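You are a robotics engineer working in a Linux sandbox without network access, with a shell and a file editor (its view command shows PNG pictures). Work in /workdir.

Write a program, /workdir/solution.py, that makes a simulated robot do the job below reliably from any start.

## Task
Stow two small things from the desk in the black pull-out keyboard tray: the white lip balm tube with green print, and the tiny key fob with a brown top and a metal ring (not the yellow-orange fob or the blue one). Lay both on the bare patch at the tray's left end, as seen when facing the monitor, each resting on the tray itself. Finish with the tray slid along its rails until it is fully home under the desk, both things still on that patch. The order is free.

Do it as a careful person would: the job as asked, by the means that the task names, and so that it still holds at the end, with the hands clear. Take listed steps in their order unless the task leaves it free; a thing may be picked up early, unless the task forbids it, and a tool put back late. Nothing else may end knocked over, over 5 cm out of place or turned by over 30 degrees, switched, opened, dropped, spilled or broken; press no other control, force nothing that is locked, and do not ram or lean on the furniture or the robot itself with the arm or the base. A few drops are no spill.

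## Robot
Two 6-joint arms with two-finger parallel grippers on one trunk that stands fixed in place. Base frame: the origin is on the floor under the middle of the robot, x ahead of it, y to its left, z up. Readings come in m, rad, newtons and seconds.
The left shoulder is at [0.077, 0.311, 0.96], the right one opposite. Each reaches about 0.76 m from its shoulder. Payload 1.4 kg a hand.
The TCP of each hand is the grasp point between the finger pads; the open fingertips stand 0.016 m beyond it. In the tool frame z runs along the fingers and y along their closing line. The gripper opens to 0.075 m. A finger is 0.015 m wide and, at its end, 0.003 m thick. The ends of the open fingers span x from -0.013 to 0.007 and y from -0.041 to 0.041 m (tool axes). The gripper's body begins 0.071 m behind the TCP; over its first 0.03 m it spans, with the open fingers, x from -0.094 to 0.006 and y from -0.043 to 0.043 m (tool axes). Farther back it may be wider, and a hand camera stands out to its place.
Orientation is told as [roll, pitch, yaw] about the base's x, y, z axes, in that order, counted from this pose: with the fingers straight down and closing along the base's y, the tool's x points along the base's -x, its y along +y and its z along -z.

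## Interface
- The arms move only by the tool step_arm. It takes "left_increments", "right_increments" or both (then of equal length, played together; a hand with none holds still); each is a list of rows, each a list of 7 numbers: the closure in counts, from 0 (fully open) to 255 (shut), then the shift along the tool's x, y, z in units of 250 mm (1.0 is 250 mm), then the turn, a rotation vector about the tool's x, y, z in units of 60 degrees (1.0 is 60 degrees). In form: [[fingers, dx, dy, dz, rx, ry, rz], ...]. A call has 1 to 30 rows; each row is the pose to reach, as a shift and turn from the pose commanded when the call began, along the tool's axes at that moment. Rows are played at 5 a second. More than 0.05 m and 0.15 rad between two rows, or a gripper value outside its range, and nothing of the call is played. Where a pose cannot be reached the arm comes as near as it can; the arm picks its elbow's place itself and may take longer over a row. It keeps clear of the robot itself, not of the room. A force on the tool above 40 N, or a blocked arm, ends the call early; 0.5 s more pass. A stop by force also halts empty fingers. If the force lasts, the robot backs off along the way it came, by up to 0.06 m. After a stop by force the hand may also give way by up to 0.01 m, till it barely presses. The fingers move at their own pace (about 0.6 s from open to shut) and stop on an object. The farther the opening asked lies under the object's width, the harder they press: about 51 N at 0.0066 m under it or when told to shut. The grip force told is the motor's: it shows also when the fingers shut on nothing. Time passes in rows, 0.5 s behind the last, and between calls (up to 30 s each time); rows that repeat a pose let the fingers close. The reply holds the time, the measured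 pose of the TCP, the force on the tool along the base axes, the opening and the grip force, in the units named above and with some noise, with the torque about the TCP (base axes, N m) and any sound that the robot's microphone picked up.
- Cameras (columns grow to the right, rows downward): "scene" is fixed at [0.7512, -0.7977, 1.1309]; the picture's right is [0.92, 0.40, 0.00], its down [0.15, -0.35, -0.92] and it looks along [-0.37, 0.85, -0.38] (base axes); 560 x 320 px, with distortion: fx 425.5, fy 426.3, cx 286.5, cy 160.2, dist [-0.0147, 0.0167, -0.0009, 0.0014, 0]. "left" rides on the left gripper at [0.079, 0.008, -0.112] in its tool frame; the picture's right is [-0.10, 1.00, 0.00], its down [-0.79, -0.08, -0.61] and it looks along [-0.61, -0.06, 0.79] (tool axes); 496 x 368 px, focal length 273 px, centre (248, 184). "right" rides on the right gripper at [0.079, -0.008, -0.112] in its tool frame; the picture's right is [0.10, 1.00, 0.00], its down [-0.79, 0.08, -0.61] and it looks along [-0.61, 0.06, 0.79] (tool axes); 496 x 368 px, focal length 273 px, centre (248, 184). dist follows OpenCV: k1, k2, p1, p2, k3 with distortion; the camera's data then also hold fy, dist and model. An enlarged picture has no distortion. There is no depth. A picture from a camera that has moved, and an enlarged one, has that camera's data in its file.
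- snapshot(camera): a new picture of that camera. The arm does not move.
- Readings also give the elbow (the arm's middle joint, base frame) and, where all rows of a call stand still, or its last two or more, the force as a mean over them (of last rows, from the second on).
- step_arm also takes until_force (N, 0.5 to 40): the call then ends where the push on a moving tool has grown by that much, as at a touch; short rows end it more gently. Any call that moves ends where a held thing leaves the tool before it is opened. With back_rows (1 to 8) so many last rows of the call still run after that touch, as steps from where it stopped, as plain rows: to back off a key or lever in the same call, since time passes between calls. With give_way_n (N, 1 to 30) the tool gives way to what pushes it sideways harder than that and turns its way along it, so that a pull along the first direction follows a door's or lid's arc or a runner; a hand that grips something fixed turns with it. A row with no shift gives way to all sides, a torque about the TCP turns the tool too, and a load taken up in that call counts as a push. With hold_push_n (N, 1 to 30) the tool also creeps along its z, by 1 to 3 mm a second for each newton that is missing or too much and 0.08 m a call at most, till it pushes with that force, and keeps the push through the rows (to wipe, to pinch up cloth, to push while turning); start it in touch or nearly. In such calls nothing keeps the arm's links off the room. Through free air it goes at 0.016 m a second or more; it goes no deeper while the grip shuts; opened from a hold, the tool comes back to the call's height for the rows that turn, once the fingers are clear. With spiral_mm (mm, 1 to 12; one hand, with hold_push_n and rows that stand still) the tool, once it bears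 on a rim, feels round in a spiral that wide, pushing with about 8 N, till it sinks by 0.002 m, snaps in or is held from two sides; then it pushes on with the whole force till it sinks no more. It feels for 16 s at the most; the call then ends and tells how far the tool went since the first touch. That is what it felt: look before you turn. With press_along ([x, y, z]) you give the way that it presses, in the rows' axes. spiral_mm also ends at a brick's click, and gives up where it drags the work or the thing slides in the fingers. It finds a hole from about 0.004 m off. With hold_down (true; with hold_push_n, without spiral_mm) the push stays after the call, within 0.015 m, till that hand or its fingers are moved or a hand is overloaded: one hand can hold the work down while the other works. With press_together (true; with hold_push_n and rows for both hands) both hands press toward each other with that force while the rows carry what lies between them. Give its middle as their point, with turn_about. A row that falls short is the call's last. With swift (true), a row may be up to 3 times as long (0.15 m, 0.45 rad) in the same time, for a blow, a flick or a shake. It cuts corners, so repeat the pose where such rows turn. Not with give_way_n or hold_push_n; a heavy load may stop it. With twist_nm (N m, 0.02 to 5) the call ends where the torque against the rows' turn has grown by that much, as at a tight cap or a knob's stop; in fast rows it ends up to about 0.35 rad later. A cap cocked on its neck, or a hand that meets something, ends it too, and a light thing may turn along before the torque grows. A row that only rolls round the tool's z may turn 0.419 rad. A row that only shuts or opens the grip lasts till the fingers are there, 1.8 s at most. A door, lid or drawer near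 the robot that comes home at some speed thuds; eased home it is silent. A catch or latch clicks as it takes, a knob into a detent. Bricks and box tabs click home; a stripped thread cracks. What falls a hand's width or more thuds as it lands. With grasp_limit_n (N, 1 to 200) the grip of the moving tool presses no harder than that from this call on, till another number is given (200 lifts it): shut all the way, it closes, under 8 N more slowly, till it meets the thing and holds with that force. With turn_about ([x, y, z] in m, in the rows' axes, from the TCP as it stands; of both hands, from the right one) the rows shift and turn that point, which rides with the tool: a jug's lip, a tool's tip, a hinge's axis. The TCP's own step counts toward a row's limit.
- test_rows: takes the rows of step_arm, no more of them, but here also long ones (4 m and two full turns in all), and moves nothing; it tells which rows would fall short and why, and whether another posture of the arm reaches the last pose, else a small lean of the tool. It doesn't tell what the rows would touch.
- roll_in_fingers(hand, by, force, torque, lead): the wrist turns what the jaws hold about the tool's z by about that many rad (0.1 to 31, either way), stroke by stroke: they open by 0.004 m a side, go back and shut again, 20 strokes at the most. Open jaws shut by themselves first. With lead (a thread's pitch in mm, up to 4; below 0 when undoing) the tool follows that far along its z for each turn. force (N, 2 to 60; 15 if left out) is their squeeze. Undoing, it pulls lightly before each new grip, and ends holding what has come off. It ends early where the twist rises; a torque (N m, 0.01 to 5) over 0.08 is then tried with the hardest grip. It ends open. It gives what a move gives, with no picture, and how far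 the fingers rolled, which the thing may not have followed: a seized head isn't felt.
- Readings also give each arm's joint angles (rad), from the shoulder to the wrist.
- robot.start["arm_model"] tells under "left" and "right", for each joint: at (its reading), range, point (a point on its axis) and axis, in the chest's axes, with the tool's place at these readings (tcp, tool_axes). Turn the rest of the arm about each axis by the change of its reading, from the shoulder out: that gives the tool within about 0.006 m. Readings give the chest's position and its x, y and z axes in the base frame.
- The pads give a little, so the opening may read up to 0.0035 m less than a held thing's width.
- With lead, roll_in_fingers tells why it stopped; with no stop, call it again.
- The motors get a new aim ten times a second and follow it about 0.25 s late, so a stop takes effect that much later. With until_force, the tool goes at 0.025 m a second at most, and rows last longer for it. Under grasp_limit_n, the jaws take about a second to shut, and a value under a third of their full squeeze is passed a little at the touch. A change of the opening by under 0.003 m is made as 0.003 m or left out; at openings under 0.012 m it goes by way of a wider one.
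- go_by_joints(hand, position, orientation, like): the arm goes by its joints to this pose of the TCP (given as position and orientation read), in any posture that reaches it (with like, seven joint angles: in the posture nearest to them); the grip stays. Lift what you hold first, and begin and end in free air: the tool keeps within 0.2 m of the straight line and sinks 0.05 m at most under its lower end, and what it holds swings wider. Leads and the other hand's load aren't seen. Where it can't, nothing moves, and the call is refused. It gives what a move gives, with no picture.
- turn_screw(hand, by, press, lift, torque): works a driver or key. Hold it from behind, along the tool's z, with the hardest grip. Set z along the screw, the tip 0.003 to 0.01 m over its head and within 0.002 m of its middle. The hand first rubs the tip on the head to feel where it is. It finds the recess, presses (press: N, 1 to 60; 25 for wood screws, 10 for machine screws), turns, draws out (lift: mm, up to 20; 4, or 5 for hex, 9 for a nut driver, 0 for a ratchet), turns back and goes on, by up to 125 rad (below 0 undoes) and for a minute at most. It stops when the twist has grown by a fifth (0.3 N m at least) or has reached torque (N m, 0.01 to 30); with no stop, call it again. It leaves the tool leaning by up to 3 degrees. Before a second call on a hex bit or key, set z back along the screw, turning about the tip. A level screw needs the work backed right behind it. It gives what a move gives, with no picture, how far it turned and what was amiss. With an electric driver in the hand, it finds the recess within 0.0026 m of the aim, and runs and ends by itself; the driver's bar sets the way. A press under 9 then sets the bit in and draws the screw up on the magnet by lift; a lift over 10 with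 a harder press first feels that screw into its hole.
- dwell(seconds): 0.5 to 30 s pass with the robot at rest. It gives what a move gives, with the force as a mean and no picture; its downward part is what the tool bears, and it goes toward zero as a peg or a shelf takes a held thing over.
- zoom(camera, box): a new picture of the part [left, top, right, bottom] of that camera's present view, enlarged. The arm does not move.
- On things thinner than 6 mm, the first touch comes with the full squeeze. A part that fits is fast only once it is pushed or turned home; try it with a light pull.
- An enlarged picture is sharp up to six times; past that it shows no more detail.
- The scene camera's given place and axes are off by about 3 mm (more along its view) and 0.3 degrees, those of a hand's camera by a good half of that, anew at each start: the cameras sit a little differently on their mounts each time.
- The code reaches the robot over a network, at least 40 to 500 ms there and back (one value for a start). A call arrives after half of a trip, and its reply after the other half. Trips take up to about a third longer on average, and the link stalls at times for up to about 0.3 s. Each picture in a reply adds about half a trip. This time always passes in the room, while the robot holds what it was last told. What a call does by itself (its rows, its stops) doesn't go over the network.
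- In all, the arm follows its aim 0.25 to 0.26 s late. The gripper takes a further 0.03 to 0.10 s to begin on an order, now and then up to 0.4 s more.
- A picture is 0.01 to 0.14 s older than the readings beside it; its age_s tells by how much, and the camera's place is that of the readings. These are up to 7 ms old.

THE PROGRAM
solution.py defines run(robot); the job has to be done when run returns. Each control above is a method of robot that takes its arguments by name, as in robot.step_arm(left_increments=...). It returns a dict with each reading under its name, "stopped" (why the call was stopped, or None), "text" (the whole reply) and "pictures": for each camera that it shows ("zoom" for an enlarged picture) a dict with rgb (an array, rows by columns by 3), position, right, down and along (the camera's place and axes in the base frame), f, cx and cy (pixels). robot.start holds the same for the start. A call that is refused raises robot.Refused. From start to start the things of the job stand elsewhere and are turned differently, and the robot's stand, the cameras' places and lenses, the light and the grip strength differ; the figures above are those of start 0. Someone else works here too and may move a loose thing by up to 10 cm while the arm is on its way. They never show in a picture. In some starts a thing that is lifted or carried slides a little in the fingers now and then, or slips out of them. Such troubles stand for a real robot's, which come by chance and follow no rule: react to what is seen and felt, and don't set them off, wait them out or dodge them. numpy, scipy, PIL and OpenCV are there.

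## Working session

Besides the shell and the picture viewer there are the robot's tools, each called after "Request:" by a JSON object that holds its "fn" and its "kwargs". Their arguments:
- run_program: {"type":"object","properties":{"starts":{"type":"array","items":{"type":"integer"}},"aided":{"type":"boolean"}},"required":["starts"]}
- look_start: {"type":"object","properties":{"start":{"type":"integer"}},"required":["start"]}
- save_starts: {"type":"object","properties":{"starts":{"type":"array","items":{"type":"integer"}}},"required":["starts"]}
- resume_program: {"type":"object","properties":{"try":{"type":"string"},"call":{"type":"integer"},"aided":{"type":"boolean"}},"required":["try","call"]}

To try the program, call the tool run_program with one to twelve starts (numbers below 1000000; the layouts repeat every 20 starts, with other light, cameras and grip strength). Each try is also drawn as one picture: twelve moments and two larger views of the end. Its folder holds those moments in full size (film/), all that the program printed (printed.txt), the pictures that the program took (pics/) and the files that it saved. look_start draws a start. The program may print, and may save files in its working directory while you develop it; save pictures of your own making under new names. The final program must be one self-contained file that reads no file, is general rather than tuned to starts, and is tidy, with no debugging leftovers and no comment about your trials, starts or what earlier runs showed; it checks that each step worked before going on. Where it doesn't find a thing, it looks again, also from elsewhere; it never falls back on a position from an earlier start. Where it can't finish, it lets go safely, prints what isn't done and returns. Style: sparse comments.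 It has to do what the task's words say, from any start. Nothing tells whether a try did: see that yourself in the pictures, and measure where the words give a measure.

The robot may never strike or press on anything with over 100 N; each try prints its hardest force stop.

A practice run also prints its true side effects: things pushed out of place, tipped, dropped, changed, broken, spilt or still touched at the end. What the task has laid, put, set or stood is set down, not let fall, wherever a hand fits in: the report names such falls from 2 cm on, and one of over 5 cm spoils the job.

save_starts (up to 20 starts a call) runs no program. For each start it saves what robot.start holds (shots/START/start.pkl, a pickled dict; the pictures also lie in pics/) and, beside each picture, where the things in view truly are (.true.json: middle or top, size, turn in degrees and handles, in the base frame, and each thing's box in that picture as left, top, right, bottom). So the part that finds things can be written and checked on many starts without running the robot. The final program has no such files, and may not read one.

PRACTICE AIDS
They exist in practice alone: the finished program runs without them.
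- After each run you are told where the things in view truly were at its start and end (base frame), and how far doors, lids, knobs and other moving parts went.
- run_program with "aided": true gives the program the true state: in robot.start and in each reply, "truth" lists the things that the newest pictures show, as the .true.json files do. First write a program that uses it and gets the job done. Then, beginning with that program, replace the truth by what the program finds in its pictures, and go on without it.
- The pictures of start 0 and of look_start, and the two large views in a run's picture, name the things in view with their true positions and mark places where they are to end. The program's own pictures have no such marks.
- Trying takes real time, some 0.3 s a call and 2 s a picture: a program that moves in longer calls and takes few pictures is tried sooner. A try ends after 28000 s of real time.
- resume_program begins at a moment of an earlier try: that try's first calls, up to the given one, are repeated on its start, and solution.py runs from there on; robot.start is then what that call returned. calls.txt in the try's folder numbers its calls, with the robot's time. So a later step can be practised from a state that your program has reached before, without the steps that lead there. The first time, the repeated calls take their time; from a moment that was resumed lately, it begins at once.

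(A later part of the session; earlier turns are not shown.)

Request:
{"fn": "run_program", "kwargs": {"starts": [300,301,302,303,304,305,306,307,308,309]}}

```text
start 300: the program ran to its end; ended at 264 s after 158 calls; force stops 0; side effects: none; picture: runs/021_start300/film.png
truly, at the start (base frame, m): lip balm middle [0.467, 0.099, 0.715], turned -45.0 degrees; keyboard tray top [0.487, -0.119, 0.568], turned -45.0 degrees; brown key fob middle [0.345, 0.227, 0.712], turned 57.0 degrees; keyboard tray middle [0.714, -0.284, 0.558], slid to 0.24 (shut 0.0, open 0.24); microphone boom middle [0.542, 0.457, 1.003], turned to -0.0 degrees (shut 0.0, open 35.0); lip balm cap middle [0.448, 0.079, 0.715], turned -45.0 degrees; left ctrl key middle [0.497, -0.217, 0.593], slid to -0.0 (shut 0.0, open 0.004); left shift key middle [0.517, -0.211, 0.594], slid to -0.0 (shut 0.0, open 0.004); caps lock key middle [0.527, -0.194, 0.595], slid to -0.0 (shut 0.0, open 0.004); system key middle [0.514, -0.234, 0.593], slid to -0.0 (shut 0.0, open 0.004); brown key fob's button middle [0.342, 0.243, 0.72], slid to -0.0 (shut 0.0, open 0.004); Tab key middle [0.539, -0.179, 0.597], slid to -0.0 (shut 0.0, open 0.004); tick key middle [0.549, -0.162, 0.598], slid to -0.0 (shut 0.0, open 0.004); microphone stand middle [0.536, 0.456, 0.834], turned -45.0 degrees; A key middle [0.546, -0.212, 0.595], slid to -0.0 (shut 0.0, open 0.004); Z key middle [0.539, -0.233, 0.594], slid to -0.0 (shut 0.0, open 0.004)
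truly, at the end (base frame, m): lip balm middle [0.613, 0.045, 0.576], turned 123.0 degrees; keyboard tray top [0.656, 0.051, 0.568], turned -45.0 degrees; brown key fob middle [0.635, -0.006, 0.573], turned 34.0 degrees; keyboard tray middle [0.883, -0.114, 0.558], slid to 0.0 (shut 0.0, open 0.24); left ctrl key middle [0.666, -0.048, 0.593], slid to -0.0 (shut 0.0, open 0.004); left clamp knob middle [0.513, 0.021, 0.637], turned to 0.0 degrees (shut 0.0, open 90.0); system key middle [0.683, -0.064, 0.593], slid to -0.0 (shut 0.0, open 0.004); left Alt key middle [0.7, -0.081, 0.593], slid to -0.0 (shut 0.0, open 0.004); lip balm cap middle [0.59, 0.031, 0.576], turned 123.0 degrees; left shift key middle [0.687, -0.041, 0.594], slid to -0.0 (shut 0.0, open 0.004); Z key middle [0.708, -0.063, 0.594], slid to -0.0 (shut 0.0, open 0.004); brown key fob's button middle [0.639, 0.009, 0.581], slid to -0.0 (shut 0.0, open 0.004); X key middle [0.722, -0.076, 0.594], slid to -0.0 (shut 0.0, open 0.004); space key middle [0.75, -0.132, 0.593], slid to -0.0 (shut 0.0, open 0.004); C key middle [0.735, -0.09, 0.594], slid to -0.0 (shut 0.0, open 0.004); caps lock key middle [0.697, -0.024, 0.595], slid to -0.0 (shut 0.0, open 0.004)
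truly, parts that move: keyboard tray slides from 0 (shut) to 240 (open) mm: 240 at the start, -0 to 240 on the way, 0 at the end; microphone boom turns from 0 (shut) to 35 (open) degrees: -0 at the start, -0 to -0 on the way, -0 at the end; left ctrl key slides from 0 (shut) to 4 (open) mm: -0 at the start, -0 to -0 on the way, -0 at the end; left shift key slides from 0 (shut) to 4 (open) mm: -0 at the start, -0 to -0 on the way, -0 at the end; caps lock key slides from 0 (shut) to 4 (open) mm: -0 at the start, -0 to -0 on the way, -0 at the end; system key slides from 0 (shut) to 4 (open) mm: -0 at the start, -0 to -0 on the way, -0 at the end; brown key fob's button slides from 0 (shut) to 4 (open) mm: -0 at the start, -0 to -0 on the way, -0 at the end; Tab key slides from 0 (shut) to 4 (open) mm: -0 at the start, -0 to -0 on the way, -0 at the end
Done: the key fob and the lip balm lie on the patch, and the tray is home.

start 301: the program ran to its end; ended at 226 s after 143 calls; force stops 0; side effects: none; picture: runs/021_start301/film.png
truly, at the start (base frame, m): lip balm middle [0.467, 0.17, 0.715], turned -45.0 degrees; keyboard tray top [0.487, -0.048, 0.568], turned -45.0 degrees; brown key fob middle [0.418, 0.339, 0.712], turned -71.0 degrees; keyboard tray middle [0.714, -0.213, 0.558], slid to 0.24 (shut 0.0, open 0.24); lip balm cap middle [0.448, 0.15, 0.715], turned -45.0 degrees; brown key fob's button middle [0.432, 0.331, 0.72], slid to -0.0 (shut 0.0, open 0.004); left clamp knob middle [0.513, 0.091, 0.637], turned to 0.0 degrees (shut 0.0, open 90.0); microphone boom swivel middle [0.514, 0.512, 0.977], turned to -0.0 degrees (shut 0.0, open 60.0); white remote control middle [0.659, 0.232, 0.715], turned 72.0 degrees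; microphone boom wing knob middle [0.494, 0.532, 0.979], turned to 0.0 degrees (shut 0.0, open 90.0); microphone boom middle [0.541, 0.528, 1.003], turned to -0.0 degrees (shut 0.0, open 35.0); microphone stand middle [0.536, 0.527, 0.834], turned -45.0 degrees; left ctrl key middle [0.497, -0.146, 0.593], slid to -0.0 (shut 0.0, open 0.004); left speaker grille middle [0.732, 0.394, 0.849], turned -44.0 degrees
truly, at the end (base frame, m): lip balm middle [0.614, 0.12, 0.576], turned -46.0 degrees; brown key fob middle [0.638, 0.091, 0.573], turned -162.0 degrees; keyboard tray middle [0.883, -0.043, 0.558], slid to -0.0 (shut 0.0, open 0.24); left clamp knob middle [0.513, 0.091, 0.637], turned to 0.0 degrees (shut 0.0, open 90.0); lip balm cap middle [0.595, 0.102, 0.576], turned -46.0 degrees; left ctrl key middle [0.666, 0.023, 0.593], slid to -0.0 (shut 0.0, open 0.004); brown key fob's button middle [0.63, 0.078, 0.581], slid to -0.0 (shut 0.0, open 0.004); system key middle [0.683, 0.007, 0.593], slid to -0.0 (shut 0.0, open 0.004); left Alt key middle [0.7, -0.01, 0.593], slid to -0.0 (shut 0.0, open 0.004); left shift key middle [0.687, 0.03, 0.594], slid to -0.0 (shut 0.0, open 0.004); Z key middle [0.708, 0.008, 0.594], slid to -0.0 (shut 0.0, open 0.004); caps lock key middle [0.697, 0.047, 0.595], slid to -0.0 (shut 0.0, open 0.004); X key middle [0.722, -0.005, 0.594], slid to -0.0 (shut 0.0, open 0.004); A key middle [0.715, 0.028, 0.595], slid to -0.0 (shut 0.0, open 0.004); C key middle [0.735, -0.019, 0.594], slid to -0.0 (shut 0.0, open 0.004); S key middle [0.729, 0.015, 0.595], slid to -0.0 (shut 0.0, open 0.004)
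truly, parts that move: keyboard tray slides from 0 (shut) to 240 (open) mm: 240 at the start, -0 to 240 on the way, -0 at the end; brown key fob's button slides from 0 (shut) to 4 (open) mm: -0 at the start, -0 to -0 on the way, -0 at the end; left clamp knob turns from 0 (shut) to 90 (open) degrees: 0 at the start, 0 to 0 on the way, 0 at the end; microphone boom swivel turns from 0 (shut) to 60 (open) degrees: -0 at the start, -0 to -0 on the way, -0 at the end; microphone boom wing knob turns from 0 (shut) to 90 (open) degrees: 0 at the start, 0 to 0 on the way, 0 at the end; microphone boom turns from 0 (shut) to 35 (open) degrees: -0 at the start, -0 to -0 on the way, -0 at the end; left ctrl key slides from 0 (shut) to 4 (open) mm: -0 at the start, -0 to -0 on the way, -0 at the end; left shift key slides from 0 (shut) to 4 (open) mm: -0 at the start, -0 to -0 on the way, -0 at the end
Done: the key fob and the lip balm lie on the patch, and the tray is home.

start 302: the program ran to its end; ended at 237 s after 168 calls; force stops 0; side effects: none; picture: runs/021_start302/film.png
truly, at the start (base frame, m): lip balm middle [0.361, 0.134, 0.715], turned -45.0 degrees; keyboard tray top [0.381, -0.083, 0.568], turned -45.0 degrees; brown key fob middle [0.424, 0.23, 0.712], turned 76.0 degrees; keyboard tray middle [0.608, -0.249, 0.558], slid to 0.24 (shut 0.0, open 0.24); brown key fob's button middle [0.417, 0.244, 0.72], slid to -0.0 (shut 0.0, open 0.004); lip balm cap middle [0.342, 0.115, 0.715], turned -45.0 degrees; white remote's on button middle [0.503, 0.213, 0.723], slid to -0.0 (shut 0.0, open 0.001); white remote's cooler button middle [0.517, 0.199, 0.723], slid to -0.0 (shut 0.0, open 0.001); white remote's warmer button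 middle [0.522, 0.216, 0.723], slid to -0.0 (shut 0.0, open 0.001); microphone boom swivel middle [0.408, 0.477, 0.977], turned to -0.0 degrees (shut 0.0, open 60.0); white remote's mode button middle [0.537, 0.202, 0.723], slid to -0.0 (shut 0.0, open 0.001); white remote control middle [0.553, 0.197, 0.715], turned 72.0 degrees; microphone boom middle [0.435, 0.492, 1.003], turned to -0.0 degrees (shut 0.0, open 35.0); left speaker grille middle [0.626, 0.359, 0.849], turned -44.0 degrees; left clamp knob middle [0.407, 0.056, 0.637], turned to 0.0 degrees (shut 0.0, open 90.0); microphone stand middle [0.43, 0.492, 0.834], turned -45.0 degrees
truly, at the end (base frame, m): lip balm middle [0.51, 0.085, 0.576], turned -45.0 degrees; brown key fob middle [0.527, 0.043, 0.573], turned 46.0 degrees; keyboard tray middle [0.777, -0.079, 0.558], slid to 0.0 (shut 0.0, open 0.24); space key middle [0.644, -0.096, 0.593], slid to -0.0 (shut 0.0, open 0.004); right Alt key middle [0.694, -0.147, 0.593], slid to -0.0 (shut 0.0, open 0.004); left Alt key middle [0.594, -0.046, 0.593], slid to -0.0 (shut 0.0, open 0.004); Fn key middle [0.711, -0.164, 0.593], slid to -0.0 (shut 0.0, open 0.004); system key middle [0.577, -0.029, 0.593], slid to -0.0 (shut 0.0, open 0.004); menu key middle [0.727, -0.181, 0.593], slid to -0.0 (shut 0.0, open 0.004); X key middle [0.616, -0.041, 0.594], slid to -0.0 (shut 0.0, open 0.004); left ctrl key middle [0.56, -0.012, 0.593], slid to -0.0 (shut 0.0, open 0.004); Z key middle [0.602, -0.027, 0.594], slid to -0.0 (shut 0.0, open 0.004); right ctrl key middle [0.744, -0.198, 0.593], slid to -0.0 (shut 0.0, open 0.004); right shift key middle [0.748, -0.174, 0.594], slid to -0.0 (shut 0.0, open 0.004); left shift key middle [0.581, -0.005,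 0.594], slid to -0.0 (shut 0.0, open 0.004); S key middle [0.622, -0.021, 0.595], slid to -0.0 (shut 0.0, open 0.004)
truly, parts that move: keyboard tray slides from 0 (shut) to 240 (open) mm: 240 at the start, -0 to 240 on the way, 0 at the end; brown key fob's button slides from 0 (shut) to 4 (open) mm: -0 at the start, -0 to -0 on the way, -0 at the end; white remote's on button slides from 0 (shut) to 1 (open) mm: -0 at the start, -0 to -0 on the way, -0 at the end; white remote's cooler button slides from 0 (shut) to 1 (open) mm: -0 at the start, -0 to -0 on the way, -0 at the end; white remote's warmer button slides from 0 (shut) to 1 (open) mm: -0 at the start, -0 to -0 on the way, -0 at the end; microphone boom swivel turns from 0 (shut) to 60 (open) degrees: -0 at the start, -0 to -0 on the way, -0 at the end; white remote's mode button slides from 0 (shut) to 1 (open) mm: -0 at the start, -0 to -0 on the way, -0 at the end; microphone boom turns from 0 (shut) to 35 (open) degrees: -0 at the start, -0 to -0 on the way, -0 at the end
Done: the key fob and the lip balm lie on the patch, and the tray is home.

start 303: the program ran to its end; ended at 326 s after 210 calls; force stops 0; side effects: none; picture: runs/021_start303/film.png
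truly, at the start (base frame, m): lip balm middle [0.467, 0.169, 0.715], turned -45.0 degrees; keyboard tray top [0.487, -0.048, 0.568], turned -45.0 degrees; brown key fob middle [0.42, 0.336, 0.712], turned -5.0 degrees; keyboard tray middle [0.714, -0.213, 0.558], slid to 0.24 (shut 0.0, open 0.24); brown key fob's button middle [0.433, 0.346, 0.72], slid to -0.0 (shut 0.0, open 0.004); lip balm cap middle [0.448, 0.15, 0.715], turned -45.0 degrees; white remote's on button middle [0.609, 0.248, 0.723], slid to -0.0 (shut 0.0, open 0.001); microphone boom middle [0.542, 0.527, 1.003], turned to -0.0 degrees (shut 0.0, open 35.0); microphone stand middle [0.536, 0.527, 0.834], turned -45.0 degrees; white remote control middle [0.659, 0.232, 0.715], turned 72.0 degrees; left clamp knob middle [0.513, 0.091, 0.637], turned to 0.0 degrees (shut 0.0, open 90.0); left ctrl key middle [0.497, -0.146, 0.593], slid to -0.0 (shut 0.0, open 0.004); left shift key middle [0.517, -0.14, 0.594], slid to -0.0 (shut 0.0, open 0.004); caps lock key middle [0.527, -0.123, 0.595], slid to -0.0 (shut 0.0, open 0.004); Tab key middle [0.539, -0.108, 0.597], slid to -0.0 (shut 0.0, open 0.004); left speaker grille middle [0.733, 0.394, 0.849], turned -44.0 degrees
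truly, at the end (base frame, m): lip balm middle [0.62, 0.121, 0.576], turned -45.0 degrees; keyboard tray top [0.656, 0.122, 0.568], turned -45.0 degrees; brown key fob middle [0.63, 0.059, 0.573], turned -143.0 degrees; keyboard tray middle [0.883, -0.044, 0.558], slid to 0.0 (shut 0.0, open 0.24); left clamp knob middle [0.513, 0.091, 0.637], turned to 0.0 degrees (shut 0.0, open 90.0); brown key fob's button middle [0.626, 0.044, 0.581], slid to -0.0 (shut 0.0, open 0.004); left ctrl key middle [0.666, 0.023, 0.593], slid to -0.0 (shut 0.0, open 0.004); system key middle [0.683, 0.006, 0.593], slid to -0.0 (shut 0.0, open 0.004); left Alt key middle [0.7, -0.011, 0.593], slid to -0.0 (shut 0.0, open 0.004); lip balm cap middle [0.601, 0.101, 0.576], turned -45.0 degrees; left shift key middle [0.686, 0.029, 0.594], slid to -0.0 (shut 0.0, open 0.004); Z key middle [0.708, 0.007, 0.594], slid to -0.0 (shut 0.0, open 0.004); X key middle [0.721, -0.006, 0.594], slid to -0.0 (shut 0.0, open 0.004); caps lock key middle [0.696, 0.046, 0.595], slid to -0.0 (shut 0.0, open 0.004); C key middle [0.735, -0.02, 0.594], slid to -0.0 (shut 0.0, open 0.004); space key middle [0.75, -0.062, 0.593], slid to -0.0 (shut 0.0, open 0.004)
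truly, parts that move: keyboard tray slides from 0 (shut) to 240 (open) mm: 240 at the start, -0 to 240 on the way, 0 at the end; brown key fob's button slides from 0 (shut) to 4 (open) mm: -0 at the start, -0 to -0 on the way, -0 at the end; white remote's on button slides from 0 (shut) to 1 (open) mm: -0 at the start, -0 to -0 on the way, -0 at the end; microphone boom turns from 0 (shut) to 35 (open) degrees: -0 at the start, -0 to -0 on the way, -0 at the end; left clamp knob turns from 0 (shut) to 90 (open) degrees: 0 at the start, 0 to 0 on the way, 0 at the end; left ctrl key slides from 0 (shut) to 4 (open) mm: -0 at the start, -0 to -0 on the way, -0 at the end; left shift key slides from 0 (shut) to 4 (open) mm: -0 at the start, -0 to -0 on the way, -0 at the end; caps lock key slides from 0 (shut) to 4 (open) mm: -0 at the start, -0 to -0 on the way, -0 at the end
Done: the key fob and the lip balm lie on the patch, and the tray is home.

start 304: the program ran to its end; ended at 244 s after 157 calls; force stops 0; side effects: none; picture: runs/021_start304/film.png
truly, at the start (base frame, m): lip balm middle [0.396, 0.099, 0.715], turned -45.0 degrees; keyboard tray top [0.416, -0.118, 0.568], turned -45.0 degrees; brown key fob middle [0.41, 0.245, 0.712], turned -58.0 degrees; keyboard tray middle [0.643, -0.284, 0.558], slid to 0.24 (shut 0.0, open 0.24); lip balm cap middle [0.378, 0.08, 0.715], turned -45.0 degrees; brown key fob's button middle [0.425, 0.24, 0.72], slid to -0.0 (shut 0.0, open 0.004); microphone boom swivel middle [0.443, 0.441, 0.977], turned to -0.0 degrees (shut 0.0, open 60.0); microphone boom wing knob middle [0.423, 0.462, 0.979], turned to 0.0 degrees (shut 0.0, open 90.0); microphone boom middle [0.471, 0.457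, 1.003], turned to -0.0 degrees (shut 0.0, open 35.0); left clamp knob middle [0.442, 0.021, 0.637], turned to 0.0 degrees (shut 0.0, open 90.0); white remote control middle [0.588, 0.161, 0.715], turned 72.0 degrees; microphone stand middle [0.465, 0.456, 0.834], turned -45.0 degrees; left speaker grille middle [0.662, 0.324, 0.849], turned -44.0 degrees; left ctrl key middle [0.426, -0.217, 0.593], slid to -0.0 (shut 0.0, open 0.004); caps lock key middle [0.457, -0.194, 0.595], slid to -0.0 (shut 0.0, open 0.004); left shift key middle [0.446, -0.21, 0.594], slid to -0.0 (shut 0.0, open 0.004)
truly, at the end (base frame, m): lip balm middle [0.534, 0.06, 0.576], turned -48.0 degrees; brown key fob middle [0.568, 0.034, 0.573], turned -137.0 degrees; keyboard tray middle [0.813, -0.114, 0.558], slid to -0.0 (shut 0.0, open 0.24); left Alt key middle [0.629, -0.081, 0.593], slid to -0.0 (shut 0.0, open 0.004); system key middle [0.612, -0.064, 0.593], slid to -0.0 (shut 0.0, open 0.004); space key middle [0.679, -0.132, 0.593], slid to -0.0 (shut 0.0, open 0.004); left ctrl key middle [0.596, -0.047, 0.593], slid to -0.0 (shut 0.0, open 0.004); C key middle [0.664, -0.09, 0.594], slid to -0.0 (shut 0.0, open 0.004); X key middle [0.651, -0.076, 0.594], slid to -0.0 (shut 0.0, open 0.004); V key middle [0.678, -0.103, 0.594], slid to -0.0 (shut 0.0, open 0.004); Z key middle [0.638, -0.063, 0.594], slid to -0.0 (shut 0.0, open 0.004); B key middle [0.691, -0.117, 0.594], slid to -0.0 (shut 0.0, open 0.004); left shift key middle [0.616, -0.041, 0.594], slid to -0.0 (shut 0.0, open 0.004); N key middle [0.704, -0.13, 0.594], slid to -0.0 (shut 0.0, open 0.004); right Alt key middle [0.729, -0.182, 0.593], slid to -0.0 (shut 0.0, open 0.004); M key middle [0.718, -0.144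, 0.594], slid to -0.0 (shut 0.0, open 0.004)
truly, parts that move: keyboard tray slides from 0 (shut) to 240 (open) mm: 240 at the start, -0 to 240 on the way, -0 at the end; brown key fob's button slides from 0 (shut) to 4 (open) mm: -0 at the start, -0 to -0 on the way, -0 at the end; microphone boom swivel turns from 0 (shut) to 60 (open) degrees: -0 at the start, -0 to -0 on the way, -0 at the end; microphone boom wing knob turns from 0 (shut) to 90 (open) degrees: 0 at the start, 0 to 0 on the way, 0 at the end; microphone boom turns from 0 (shut) to 35 (open) degrees: -0 at the start, -0 to -0 on the way, -0 at the end; left clamp knob turns from 0 (shut) to 90 (open) degrees: 0 at the start, 0 to 0 on the way, 0 at the end; left ctrl key slides from 0 (shut) to 4 (open) mm: -0 at the start, -0 to -0 on the way, -0 at the end; caps lock key slides from 0 (shut) to 4 (open) mm: -0 at the start, -0 to -0 on the way, -0 at the end
Done: the key fob and the lip balm lie on the patch, and the tray is home.

start 305: the program ran to its end; ended at 269 s after 163 calls; force stops 0; side effects: none; picture: runs/021_start305/film.png
truly, at the start (base frame, m): lip balm middle [0.467, 0.099, 0.715], turned -45.0 degrees; keyboard tray top [0.487, -0.119, 0.568], turned -45.0 degrees; brown key fob middle [0.429, 0.144, 0.712], turned -171.0 degrees; keyboard tray middle [0.714, -0.284, 0.558], slid to 0.24 (shut 0.0, open 0.24); microphone boom swivel middle [0.514, 0.441, 0.977], turned to -0.1 degrees (shut 0.0, open 60.0); microphone boom middle [0.542, 0.457, 1.003], turned to -0.0 degrees (shut 0.0, open 35.0); microphone stand middle [0.536, 0.456, 0.834], turned -45.0 degrees; microphone lead loop middle [0.626, 0.6, 0.995]; microphone middle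 [0.696, 0.598, 1.02], turned to -0.0 degrees (shut 0.0, open 30.0); lip balm cap middle [0.448, 0.079, 0.715], turned -45.0 degrees; pop filter middle [0.737, 0.553, 1.032], turned to 0.0 degrees (shut 0.0, open 45.0); brown key fob's button middle [0.419, 0.132, 0.72], slid to -0.0 (shut 0.0, open 0.004); router middle [0.714, 0.621, 0.763], turned -49.0 degrees; left speaker grille middle [0.733, 0.323, 0.849], turned -44.0 degrees; left clamp knob middle [0.513, 0.021, 0.637], turned to 0.0 degrees (shut 0.0, open 90.0); left ctrl key middle [0.497, -0.217, 0.593], slid to -0.0 (shut 0.0, open 0.004)
truly, at the end (base frame, m): lip balm middle [0.619, 0.05, 0.576], turned -48.0 degrees; brown key fob middle [0.654, 0.021, 0.573], turned -149.0 degrees; keyboard tray middle [0.883, -0.114, 0.558], slid to -0.0 (shut 0.0, open 0.24); left ctrl key middle [0.666, -0.048, 0.593], slid to -0.0 (shut 0.0, open 0.004); system key middle [0.683, -0.064, 0.593], slid to -0.0 (shut 0.0, open 0.004); left Alt key middle [0.7, -0.081, 0.593], slid to -0.0 (shut 0.0, open 0.004); left clamp knob middle [0.513, 0.021, 0.637], turned to 0.0 degrees (shut 0.0, open 90.0); left shift key middle [0.687, -0.041, 0.594], slid to -0.0 (shut 0.0, open 0.004); Z key middle [0.708, -0.063, 0.594], slid to -0.0 (shut 0.0, open 0.004); space key middle [0.75, -0.132, 0.593], slid to -0.0 (shut 0.0, open 0.004); X key middle [0.722, -0.076, 0.594], slid to -0.0 (shut 0.0, open 0.004); C key middle [0.735, -0.09, 0.594], slid to -0.0 (shut 0.0, open 0.004); lip balm cap middle [0.6, 0.032, 0.576], turned -48.0 degrees; brown key fob's button middle [0.65, 0.006, 0.581], slid to -0.0 (shut 0.0, open 0.004); V key middle [0.748, -0.103, 0.594], slid to -0.0 (shut 0.0, open 0.004); caps lock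 key middle [0.697, -0.024, 0.595], slid to -0.0 (shut 0.0, open 0.004)
truly, parts that move: keyboard tray slides from 0 (shut) to 240 (open) mm: 240 at the start, -0 to 240 on the way, -0 at the end; microphone boom swivel turns from 0 (shut) to 60 (open) degrees: -0.1 at the start, -0.1 to -0.1 on the way, -0.1 at the end; microphone boom turns from 0 (shut) to 35 (open) degrees: -0 at the start, -0 to -0 on the way, -0 at the end; microphone turns from 0 (shut) to 30 (open) degrees: -0 at the start, -0 to -0 on the way, -0 at the end; pop filter turns from 0 (shut) to 45 (open) degrees: 0 at the start, 0 to 0 on the way, 0 at the end; brown key fob's button slides from 0 (shut) to 4 (open) mm: -0 at the start, -0 to -0 on the way, -0 at the end; left clamp knob turns from 0 (shut) to 90 (open) degrees: 0 at the start, 0 to 0 on the way, 0 at the end; left ctrl key slides from 0 (shut) to 4 (open) mm: -0 at the start, -0 to -0 on the way, -0 at the end
Done: the key fob and the lip balm lie on the patch, and the tray is home.

start 306: the program ran to its end; ended at 318 s after 233 calls; force stops 0; side effects: none; picture: runs/021_start306/film.png
truly, at the start (base frame, m): lip balm middle [0.432, 0.134, 0.715], turned -45.0 degrees; keyboard tray top [0.451, -0.083, 0.568], turned -45.0 degrees; brown key fob middle [0.392, 0.162, 0.712], turned 147.0 degrees; keyboard tray middle [0.678, -0.249, 0.558], slid to 0.24 (shut 0.0, open 0.24); brown key fob's button middle [0.377, 0.16, 0.72], slid to -0.0 (shut 0.0, open 0.004); lip balm cap middle [0.413, 0.115, 0.715], turned -45.0 degrees; white remote's on button middle [0.573, 0.213, 0.723], slid to -0.0 (shut 0.0, open 0.001); white remote's cooler button middle [0.588, 0.199, 0.723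], slid to -0.0 (shut 0.0, open 0.001); white remote's warmer button middle [0.593, 0.215, 0.723], slid to -0.0 (shut 0.0, open 0.001); white remote's mode button middle [0.608, 0.202, 0.723], slid to -0.0 (shut 0.0, open 0.001); left clamp knob middle [0.477, 0.056, 0.637], turned to 0.0 degrees (shut 0.0, open 90.0); microphone boom swivel middle [0.479, 0.477, 0.977], turned to -0.0 degrees (shut 0.0, open 60.0); white remote control middle [0.624, 0.196, 0.715], turned 72.0 degrees; microphone boom wing knob middle [0.459, 0.497, 0.979], turned to 0.0 degrees (shut 0.0, open 90.0); microphone boom middle [0.506, 0.492, 1.003], turned to -0.0 degrees (shut 0.0, open 35.0); microphone stand middle [0.501, 0.491, 0.834], turned -45.0 degrees
truly, at the end (base frame, m): lip balm middle [0.577, 0.089, 0.576], turned -44.0 degrees; keyboard tray top [0.621, 0.086, 0.568], turned -45.0 degrees; brown key fob middle [0.594, 0.04, 0.573], turned 39.0 degrees; keyboard tray middle [0.848, -0.079, 0.558], slid to 0.0 (shut 0.0, open 0.24); left ctrl key middle [0.631, -0.012, 0.593], slid to -0.0 (shut 0.0, open 0.004); system key middle [0.648, -0.029, 0.593], slid to -0.0 (shut 0.0, open 0.004); left Alt key middle [0.664, -0.046, 0.593], slid to -0.0 (shut 0.0, open 0.004); left clamp knob middle [0.477, 0.056, 0.637], turned to 0.0 degrees (shut 0.0, open 90.0); left shift key middle [0.651, -0.006, 0.594], slid to -0.0 (shut 0.0, open 0.004); Z key middle [0.673, -0.028, 0.594], slid to -0.0 (shut 0.0, open 0.004); space key middle [0.715, -0.097, 0.593], slid to -0.0 (shut 0.0, open 0.004); X key middle [0.686, -0.041, 0.594], slid to -0.0 (shut 0.0, open 0.004); C key middle [0.7, -0.055, 0.594], slid to -0.0 (shut 0.0, open 0.004); lip balm cap middle [0.559, 0.07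, 0.576], turned -44.0 degrees; V key middle [0.713, -0.068, 0.594], slid to -0.0 (shut 0.0, open 0.004); brown key fob's button middle [0.596, 0.055, 0.581], slid to -0.0 (shut 0.0, open 0.004)
truly, parts that move: keyboard tray slides from 0 (shut) to 240 (open) mm: 240 at the start, 0 to 240 on the way, 0 at the end; brown key fob's button slides from 0 (shut) to 4 (open) mm: -0 at the start, -0 to -0 on the way, -0 at the end; white remote's on button slides from 0 (shut) to 1 (open) mm: -0 at the start, -0 to -0 on the way, -0 at the end; white remote's cooler button slides from 0 (shut) to 1 (open) mm: -0 at the start, -0 to -0 on the way, -0 at the end; white remote's warmer button slides from 0 (shut) to 1 (open) mm: -0 at the start, -0 to -0 on the way, -0 at the end; white remote's mode button slides from 0 (shut) to 1 (open) mm: -0 at the start, -0 to -0 on the way, -0 at the end; left clamp knob turns from 0 (shut) to 90 (open) degrees: 0 at the start, 0 to 0 on the way, 0 at the end; microphone boom swivel turns from 0 (shut) to 60 (open) degrees: -0 at the start, -0 to -0 on the way, -0 at the end
Done: the key fob and the lip balm lie on the patch, and the tray is home.

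start 307: the program ran to its end; ended at 227 s after 162 calls; force stops 0; side effects: none; picture: runs/021_start307/film.png
truly, at the start (base frame, m): lip balm middle [0.467, 0.17, 0.715], turned -45.0 degrees; keyboard tray top [0.487, -0.048, 0.568], turned -45.0 degrees; brown key fob middle [0.499, 0.315, 0.712], turned -57.0 degrees; keyboard tray middle [0.714, -0.213, 0.558], slid to 0.24 (shut 0.0, open 0.24); lip balm cap middle [0.448, 0.15, 0.715], turned -45.0 degrees; microphone boom swivel middle [0.514, 0.512, 0.977], turned to -0.0 degrees (shut 0.0, open 60.0); microphone boom middle [0.541, 0.528, 1.003], turned to -0.0 degrees (shut 0.0, open 35.0); left clamp knob middle [0.513, 0.091, 0.637], turned to 0.0 degrees (shut 0.0, open 90.0); white remote control middle [0.659, 0.232, 0.715], turned 72.0 degrees; microphone stand middle [0.536, 0.527, 0.834], turned -45.0 degrees; left speaker grille middle [0.732, 0.394, 0.849], turned -44.0 degrees; left ctrl key middle [0.497, -0.146, 0.593], slid to -0.0 (shut 0.0, open 0.004); left shift key middle [0.517, -0.14, 0.594], slid to -0.0 (shut 0.0, open 0.004); system key middle [0.514, -0.163, 0.593], slid to -0.0 (shut 0.0, open 0.004); caps lock key middle [0.527, -0.123, 0.595], slid to -0.0 (shut 0.0, open 0.004)
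truly, at the end (base frame, m): lip balm middle [0.611, 0.119, 0.576], turned -47.0 degrees; brown key fob middle [0.637, 0.089, 0.573], turned -152.0 degrees; keyboard tray middle [0.883, -0.043, 0.558], slid to 0.0 (shut 0.0, open 0.24); left clamp knob middle [0.513, 0.091, 0.637], turned to 0.0 degrees (shut 0.0, open 90.0); lip balm cap middle [0.592, 0.1, 0.576], turned -47.0 degrees; brown key fob's button middle [0.631, 0.074, 0.581], slid to -0.0 (shut 0.0, open 0.004); left ctrl key middle [0.666, 0.023, 0.593], slid to -0.0 (shut 0.0, open 0.004); system key middle [0.683, 0.007, 0.593], slid to -0.0 (shut 0.0, open 0.004); left Alt key middle [0.7, -0.01, 0.593], slid to -0.0 (shut 0.0, open 0.004); left shift key middle [0.687, 0.03, 0.594], slid to -0.0 (shut 0.0, open 0.004); Z key middle [0.708, 0.008, 0.594], slid to -0.0 (shut 0.0, open 0.004); caps lock key middle [0.697, 0.047, 0.595], slid to -0.0 (shut 0.0, open 0.004); X key middle [0.722, -0.005, 0.594], slid to -0.0 (shut 0.0, open 0.004); A key middle [0.715, 0.028, 0.595], slid to -0.0 (shut 0.0, open 0.004); C key middle [0.735, -0.019, 0.594], slid to -0.0 (shut 0.0, open 0.004); S key middle [0.729, 0.015, 0.595], slid to -0.0 (shut 0.0, open 0.004)
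truly, parts that move: keyboard tray slides from 0 (shut) to 240 (open) mm: 240 at the start, -0 to 240 on the way, 0 at the end; microphone boom swivel turns from 0 (shut) to 60 (open) degrees: -0 at the start, -0 to -0 on the way, -0 at the end; microphone boom turns from 0 (shut) to 35 (open) degrees: -0 at the start, -0 to -0 on the way, -0 at the end; left clamp knob turns from 0 (shut) to 90 (open) degrees: 0 at the start, 0 to 0 on the way, 0 at the end; left ctrl key slides from 0 (shut) to 4 (open) mm: -0 at the start, -0 to -0 on the way, -0 at the end; left shift key slides from 0 (shut) to 4 (open) mm: -0 at the start, -0 to -0 on the way, -0 at the end; system key slides from 0 (shut) to 4 (open) mm: -0 at the start, -0 to -0 on the way, -0 at the end; caps lock key slides from 0 (shut) to 4 (open) mm: -0 at the start, -0 to -0 on the way, -0 at the end
Done: the key fob and the lip balm lie on the patch, and the tray is home.

start 308: the program ran to its end; ended at 292 s after 219 calls; force stops 0; side effects: none; picture: runs/021_start308/film.png
truly, at the start (base frame, m): lip balm middle [0.396, 0.099, 0.715], turned -45.0 degrees; keyboard tray top [0.416, -0.119, 0.568], turned -45.0 degrees; brown key fob middle [0.331, 0.13, 0.712], turned 155.0 degrees; keyboard tray middle [0.643, -0.284, 0.558], slid to 0.24 (shut 0.0, open 0.24); brown key fob's button middle [0.316, 0.126, 0.72], slid to -0.0 (shut 0.0, open 0.004); lip balm cap middle [0.378, 0.079, 0.715], turned -45.0 degrees; left clamp knob middle [0.442, 0.021, 0.637], turned to 0.0 degrees (shut 0.0, open 90.0); microphone boom swivel middle [0.444, 0.441, 0.977], turned to -0.0 degrees (shut 0.0, open 60.0); left ctrl key middle [0.426, -0.217, 0.593], slid to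 -0.0 (shut 0.0, open 0.004); left shift key middle [0.446, -0.211, 0.594], slid to -0.0 (shut 0.0, open 0.004); caps lock key middle [0.456, -0.194, 0.595], slid to -0.0 (shut 0.0, open 0.004); Tab key middle [0.468, -0.179, 0.597], slid to -0.0 (shut 0.0, open 0.004); system key middle [0.443, -0.234, 0.593], slid to -0.0 (shut 0.0, open 0.004); tick key middle [0.478, -0.162, 0.598], slid to -0.0 (shut 0.0, open 0.004); A key middle [0.475, -0.212, 0.595], slid to -0.0 (shut 0.0, open 0.004); escape key middle [0.496, -0.145, 0.6], slid to -0.0 (shut 0.0, open 0.004)
truly, at the end (base frame, m): lip balm middle [0.542, 0.052, 0.576], turned -52.0 degrees; keyboard tray top [0.586, 0.051, 0.568], turned -45.0 degrees; brown key fob middle [0.565, 0.004, 0.573], turned 44.0 degrees; keyboard tray middle [0.813, -0.114, 0.558], slid to 0.0 (shut 0.0, open 0.24); left Alt key middle [0.629, -0.081, 0.593], slid to -0.0 (shut 0.0, open 0.004); space key middle [0.679, -0.132, 0.593], slid to -0.0 (shut 0.0, open 0.004); system key middle [0.612, -0.064, 0.593], slid to -0.0 (shut 0.0, open 0.004); left ctrl key middle [0.596, -0.048, 0.593], slid to -0.0 (shut 0.0, open 0.004); C key middle [0.664, -0.09, 0.594], slid to -0.0 (shut 0.0, open 0.004); X key middle [0.651, -0.076, 0.594], slid to -0.0 (shut 0.0, open 0.004); V key middle [0.678, -0.103, 0.594], slid to -0.0 (shut 0.0, open 0.004); Z key middle [0.638, -0.063, 0.594], slid to -0.0 (shut 0.0, open 0.004); B key middle [0.691, -0.117, 0.594], slid to -0.0 (shut 0.0, open 0.004); N key middle [0.704, -0.13, 0.594], slid to -0.0 (shut 0.0, open 0.004); right Alt key middle [0.729, -0.183, 0.593], slid to -0.0 (shut 0.0, open 0.004); left shift key middle [0.616, -0.041, 0.594], slid to -0.0 (shut 0.0, open 0.004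)
truly, parts that move: keyboard tray slides from 0 (shut) to 240 (open) mm: 240 at the start, -0 to 240 on the way, 0 at the end; brown key fob's button slides from 0 (shut) to 4 (open) mm: -0 at the start, -0 to -0 on the way, -0 at the end; left clamp knob turns from 0 (shut) to 90 (open) degrees: 0 at the start, 0 to 0 on the way, 0 at the end; microphone boom swivel turns from 0 (shut) to 60 (open) degrees: -0 at the start, -0 to -0 on the way, -0 at the end; left ctrl key slides from 0 (shut) to 4 (open) mm: -0 at the start, -0 to -0 on the way, -0 at the end; left shift key slides from 0 (shut) to 4 (open) mm: -0 at the start, -0 to -0 on the way, -0 at the end; caps lock key slides from 0 (shut) to 4 (open) mm: -0 at the start, -0 to -0 on the way, -0 at the end; Tab key slides from 0 (shut) to 4 (open) mm: -0 at the start, -0 to -0 on the way, -0 at the end
Done: the key fob and the lip balm lie on the patch, and the tray is home.

start 309: the program ran to its end; ended at 287 s after 163 calls; force stops 0; side effects: none; picture: runs/021_start309/film.png
truly, at the start (base frame, m): lip balm middle [0.432, 0.205, 0.715], turned -45.0 degrees; keyboard tray top [0.451, -0.013, 0.568], turned -45.0 degrees; brown key fob middle [0.391, 0.272, 0.712], turned -61.0 degrees; keyboard tray middle [0.678, -0.178, 0.558], slid to 0.24 (shut 0.0, open 0.24); microphone boom wing knob middle [0.459, 0.568, 0.979], turned to 0.0 degrees (shut 0.0, open 90.0); microphone boom swivel middle [0.479, 0.547, 0.977], turned to -0.0 degrees (shut 0.0, open 60.0); microphone boom middle [0.506, 0.563, 1.003], turned to -0.0 degrees (shut 0.0, open 35.0); lip balm cap middle [0.413, 0.186, 0.715], turned -45.0 degrees; microphone stand middle [0.501, 0.562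, 0.834], turned -45.0 degrees; left ctrl key middle [0.461, -0.111, 0.593], slid to -0.0 (shut 0.0, open 0.004); brown key fob's button middle [0.406, 0.267, 0.72], slid to -0.0 (shut 0.0, open 0.004); left shift key middle [0.482, -0.104, 0.594], slid to -0.0 (shut 0.0, open 0.004); caps lock key middle [0.492, -0.088, 0.595], slid to -0.0 (shut 0.0, open 0.004); system key middle [0.478, -0.128, 0.593], slid to -0.0 (shut 0.0, open 0.004); Tab key middle [0.504, -0.073, 0.597], slid to -0.0 (shut 0.0, open 0.004); left clamp knob middle [0.477, 0.127, 0.637], turned to 0.0 degrees (shut 0.0, open 90.0)
truly, at the end (base frame, m): lip balm middle [0.585, 0.161, 0.576], turned -46.0 degrees; keyboard tray top [0.621, 0.157, 0.568], turned -45.0 degrees; brown key fob middle [0.597, 0.124, 0.573], turned -155.0 degrees; keyboard tray middle [0.848, -0.008, 0.558], slid to -0.0 (shut 0.0, open 0.24); left clamp knob middle [0.477, 0.127, 0.637], turned to 0.0 degrees (shut 0.0, open 90.0); brown key fob's button middle [0.591, 0.109, 0.581], slid to -0.0 (shut 0.0, open 0.004); left ctrl key middle [0.631, 0.058, 0.593], slid to -0.0 (shut 0.0, open 0.004); system key middle [0.648, 0.042, 0.593], slid to -0.0 (shut 0.0, open 0.004); lip balm cap middle [0.566, 0.142, 0.576], turned -46.0 degrees; left Alt key middle [0.664, 0.025, 0.593], slid to -0.0 (shut 0.0, open 0.004); left shift key middle [0.651, 0.065, 0.594], slid to -0.0 (shut 0.0, open 0.004); Z key middle [0.673, 0.043, 0.594], slid to -0.0 (shut 0.0, open 0.004); caps lock key middle [0.661, 0.082, 0.595], slid to -0.0 (shut 0.0, open 0.004); X key middle [0.686, 0.03, 0.594], slid to -0.0 (shut 0.0, open 0.004); A key middle [0.68, 0.063, 0.595], slid to -0.0 (shut 0.0, open 0.004); C key middle [0.7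, 0.016, 0.594], slid to -0.0 (shut 0.0, open 0.004)
truly, parts that move: keyboard tray slides from 0 (shut) to 240 (open) mm: 240 at the start, -0 to 240 on the way, -0 at the end; microphone boom wing knob turns from 0 (shut) to 90 (open) degrees: 0 at the start, 0 to 0 on the way, 0 at the end; microphone boom swivel turns from 0 (shut) to 60 (open) degrees: -0 at the start, -0 to -0 on the way, -0 at the end; microphone boom turns from 0 (shut) to 35 (open) degrees: -0 at the start, -0 to -0 on the way, -0 at the end; left ctrl key slides from 0 (shut) to 4 (open) mm: -0 at the start, -0 to -0 on the way, -0 at the end; brown key fob's button slides from 0 (shut) to 4 (open) mm: -0 at the start, -0 to -0 on the way, -0 at the end; left shift key slides from 0 (shut) to 4 (open) mm: -0 at the start, -0 to -0 on the way, -0 at the end; caps lock key slides from 0 (shut) to 4 (open) mm: -0 at the start, -0 to -0 on the way, -0 at the end
Done: the key fob and the lip balm lie on the patch, and the tray is home.
```

```bash
cd /workdir; cat > dev/judge.py <<'E'
import numpy as np,sys
# start, start tray top, balm end, fob button end or None, fob middle, fob yaw
def judge(rows):
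    for n,top,balm,byaw,fob,yaw in rows:
        c=np.array(top)+.1697
        def d(p): v=np.array(p)-c; return np.array([v[0]-v[1],v[0]+v[1]])/2**.5
        a=np.radians(byaw+45); R=np.array([[np.cos(a),-np.sin(a)],[np.sin(a),np.cos(a)]])
        b=d(balm)+np.array([(x,y) for x in(-.008,.008) for y in(-.04,.03)])@R.T
        a=np.radians(yaw-45); R=np.array([[np.cos(a),-np.sin(a)],[np.sin(a),np.cos(a)]])
        foot=np.array([(-7.5,-7.5),(-7.5,7.5),(7.5,7.5),(16,4),(21,-29),(25.5,-25),(18.7,-27)])/1000-[.010,-.011]
        f=d(fob)+foot@R.T
        m=lambda p:(np.array([.052,.09])-np.abs(p)).min()*1000
        print(n,'balm',d(balm).round(3),f'margin {m(b):.0f} mm | fob',d(fob).round(3),f'margin {m(f):.0f} mm')
E
python - <<'E'
import sys; sys.path.insert(0,'dev')
from judge import judge
judge([(300,(.487,-.119),(.613,.045),-57,(.635,-.006),34),(301,(.487,-.048),(.614,.12),-46,(.638,.091),-162),(302,(.381,-.083),(.51,.085),-45,(.527,.043),46),
(303,(.487,-.048),(.62,.121),-45,(.63,.059),-143),(304,(.416,-.118),(.534,.06),-48,(.568,.034),-137),(305,(.487,-.119),(.619,.05),-48,(.654,.021),-149),
(306,(.451,-.083),(.577,.089),-44,(.594,.04),39),(307,(.487,-.048),(.611,.119),-47,(.637,.089),-152),(308,(.416,-.119),(.542,.052),-52,(.565,.004),44),(309,(.451,-.013),(.585,.161),-46,(.597,.124),-155)])
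E
for s in 303 306 308; do echo $s $(grep -v step_arm runs/021_start$s/calls.txt | awk '{print $1":"$2 substr($4,1,1)}'); done; head -5 runs/021_start303/calls.txt
```

```text
300 balm [-0.027 -0.035] margin 9 mm | fob [ 0.025 -0.055] margin 15 mm
301 balm [-0.029 -0.031] margin 14 mm | fob [ 0.008 -0.035] margin 30 mm
302 balm [-0.028 -0.03 ] margin 16 mm | fob [ 0.014 -0.048] margin 22 mm
303 balm [-0.025 -0.026] margin 19 mm | fob [ 0.025 -0.063] margin 6 mm
304 balm [-0.042 -0.031] margin -1 mm | fob [-0.    -0.025] margin 35 mm
305 balm [-0.026 -0.027] margin 16 mm | fob [ 0.019 -0.023] margin 17 mm
306 balm [-0.033 -0.029] margin 11 mm | fob [ 0.014 -0.052] margin 19 mm
307 balm [-0.03  -0.034] margin 12 mm | fob [ 0.009 -0.037] margin 27 mm
308 balm [-0.032 -0.03 ] margin 7 mm | fob [ 0.018 -0.048] margin 18 mm
309 balm [-0.028 -0.022] margin 15 mm | fob [ 0.006 -0.04 ] margin 27 mm
303 3:10.5s 6:16.1s 8:18.6z 10:20.3z 24:32.8z 47:64.1z 50:69.3s 52:71.5s 54:76.3z 56:78.0z 70:89.9z 81:100.2z 105:141.6z 131:177.9z 136:195.7s 163:231.4z
306 3:9.0s 5:10.3s 8:15.5s 10:17.9z 12:19.6z 28:32.4z 51:60.9z 55:68.7z 57:70.3z 70:80.8z 92:114.8z 118:149.6z 123:167.1s 125:168.3s 127:170.3s 130:177.6z 132:179.1z 148:192.2z 169:217.0z 196:248.1z
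308 3:9.0s 5:10.5s 8:16.1s 10:18.7z 12:20.2z 27:31.7z 47:59.5z 50:64.4z 52:66.1z 66:76.7z 78:86.6z 106:136.7z 109:139.4z 111:140.9z 129:154.9z 140:164.1z 160:191.6z 185:227.7z
1 4.8 s step_arm
2 10.3 s step_arm
3 10.5 s snapshot
4 11.9 s step_arm
5 16.0 s step_arm
```

```bash
cd /workdir; ls runs/021_start308/pics | grep png | tr '\n' ' '; echo; ls runs/021_start306/pics | grep png | tr '\n' ' '; echo;  ls runs/021_start303/pics | grep png | tr '\n' ' '; echo; ls runs/021_start304/pics | grep png | tr '\n' ' '; sed -n '78,107p' runs/021_start308/calls.txt | awk '{printf "%s:%s ",$1,$2}'
```

```text
000_left.png 000_right.png 000_scene.png 004_left.png 006_left.png 010_left.png 012_zoom.png 014_zoom.png 031_zoom.png 056_zoom.png 059_zoom.png 062_zoom.png 078_zoom.png 091_zoom.png 126_zoom.png 129_zoom.png 131_zoom.png 151_zoom.png 163_zoom.png 186_zoom.png 214_zoom.png 
000_left.png 000_right.png 000_scene.png 004_left.png 006_left.png 010_left.png 012_zoom.png 014_zoom.png 033_zoom.png 060_zoom.png 066_zoom.png 068_zoom.png 083_zoom.png 110_zoom.png 140_zoom.png 147_left.png 149_left.png 151_left.png 155_zoom.png 157_zoom.png 174_zoom.png 197_zoom.png 227_zoom.png 
000_left.png 000_right.png 000_scene.png 004_left.png 008_left.png 010_zoom.png 012_zoom.png 029_zoom.png 057_zoom.png 061_left.png 063_left.png 066_zoom.png 068_zoom.png 084_zoom.png 097_zoom.png 126_zoom.png 156_zoom.png 162_left.png 192_zoom.png 
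000_left.png 000_right.png 000_scene.png 004_left.png 008_left.png 010_zoom.png 012_zoom.png 030_zoom.png 059_zoom.png 064_zoom.png 067_zoom.png 085_zoom.png 113_zoom.png 146_zoom.png 78:86.6 79:89.5 80:93.5 81:100.5 82:105.2 83:108.0 84:110.3 85:111.8 86:112.7 87:114.2 88:115.3 89:116.6 90:117.7 91:118.6 92:119.4 93:120.2 94:121.0 95:122.6 96:124.5 97:127.2 98:128.1 99:129.1 100:130.0 101:131.0 102:132.1 103:133.1 104:135.1 105:136.6 106:136.7 107:138.0 
```

```bash
cd /workdir; ls; wc -l solution.py; md5sum solution.py; ls runs | tail -15; ls runs/021_start308/pics | tail -40; cat runs/021_start308/printed.txt; cat runs/021_start306/printed.txt
```

```text
__pycache__
dev
pics
runs
shots
solution.py
start0
v
1137 solution.py
31df8eaf4ba24f4a6bd067fcb764973e  solution.py
020_start115
020_start116
020_start117
020_start118
020_start119
021_start300
021_start301
021_start302
021_start303
021_start304
021_start305
021_start306
021_start307
021_start308
021_start309
000_right.json
000_right.png
000_scene.json
000_scene.png
004_left.json
004_left.png
006_left.json
006_left.png
010_left.json
010_left.png
012_zoom.json
012_zoom.png
014_zoom.json
014_zoom.png
031_zoom.json
031_zoom.png
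056_zoom.json
056_zoom.png
059_zoom.json
059_zoom.png
062_zoom.json
062_zoom.png
078_zoom.json
078_zoom.png
091_zoom.json
091_zoom.png
126_zoom.json
126_zoom.png
129_zoom.json
129_zoom.png
131_zoom.json
131_zoom.png
151_zoom.json
151_zoom.png
163_zoom.json
163_zoom.png
186_zoom.json
186_zoom.png
214_zoom.json
214_zoom.png
Done: the key fob and the lip balm lie on the patch, and the tray is home.
Done: the key fob and the lip balm lie on the patch, and the tray is home.
```

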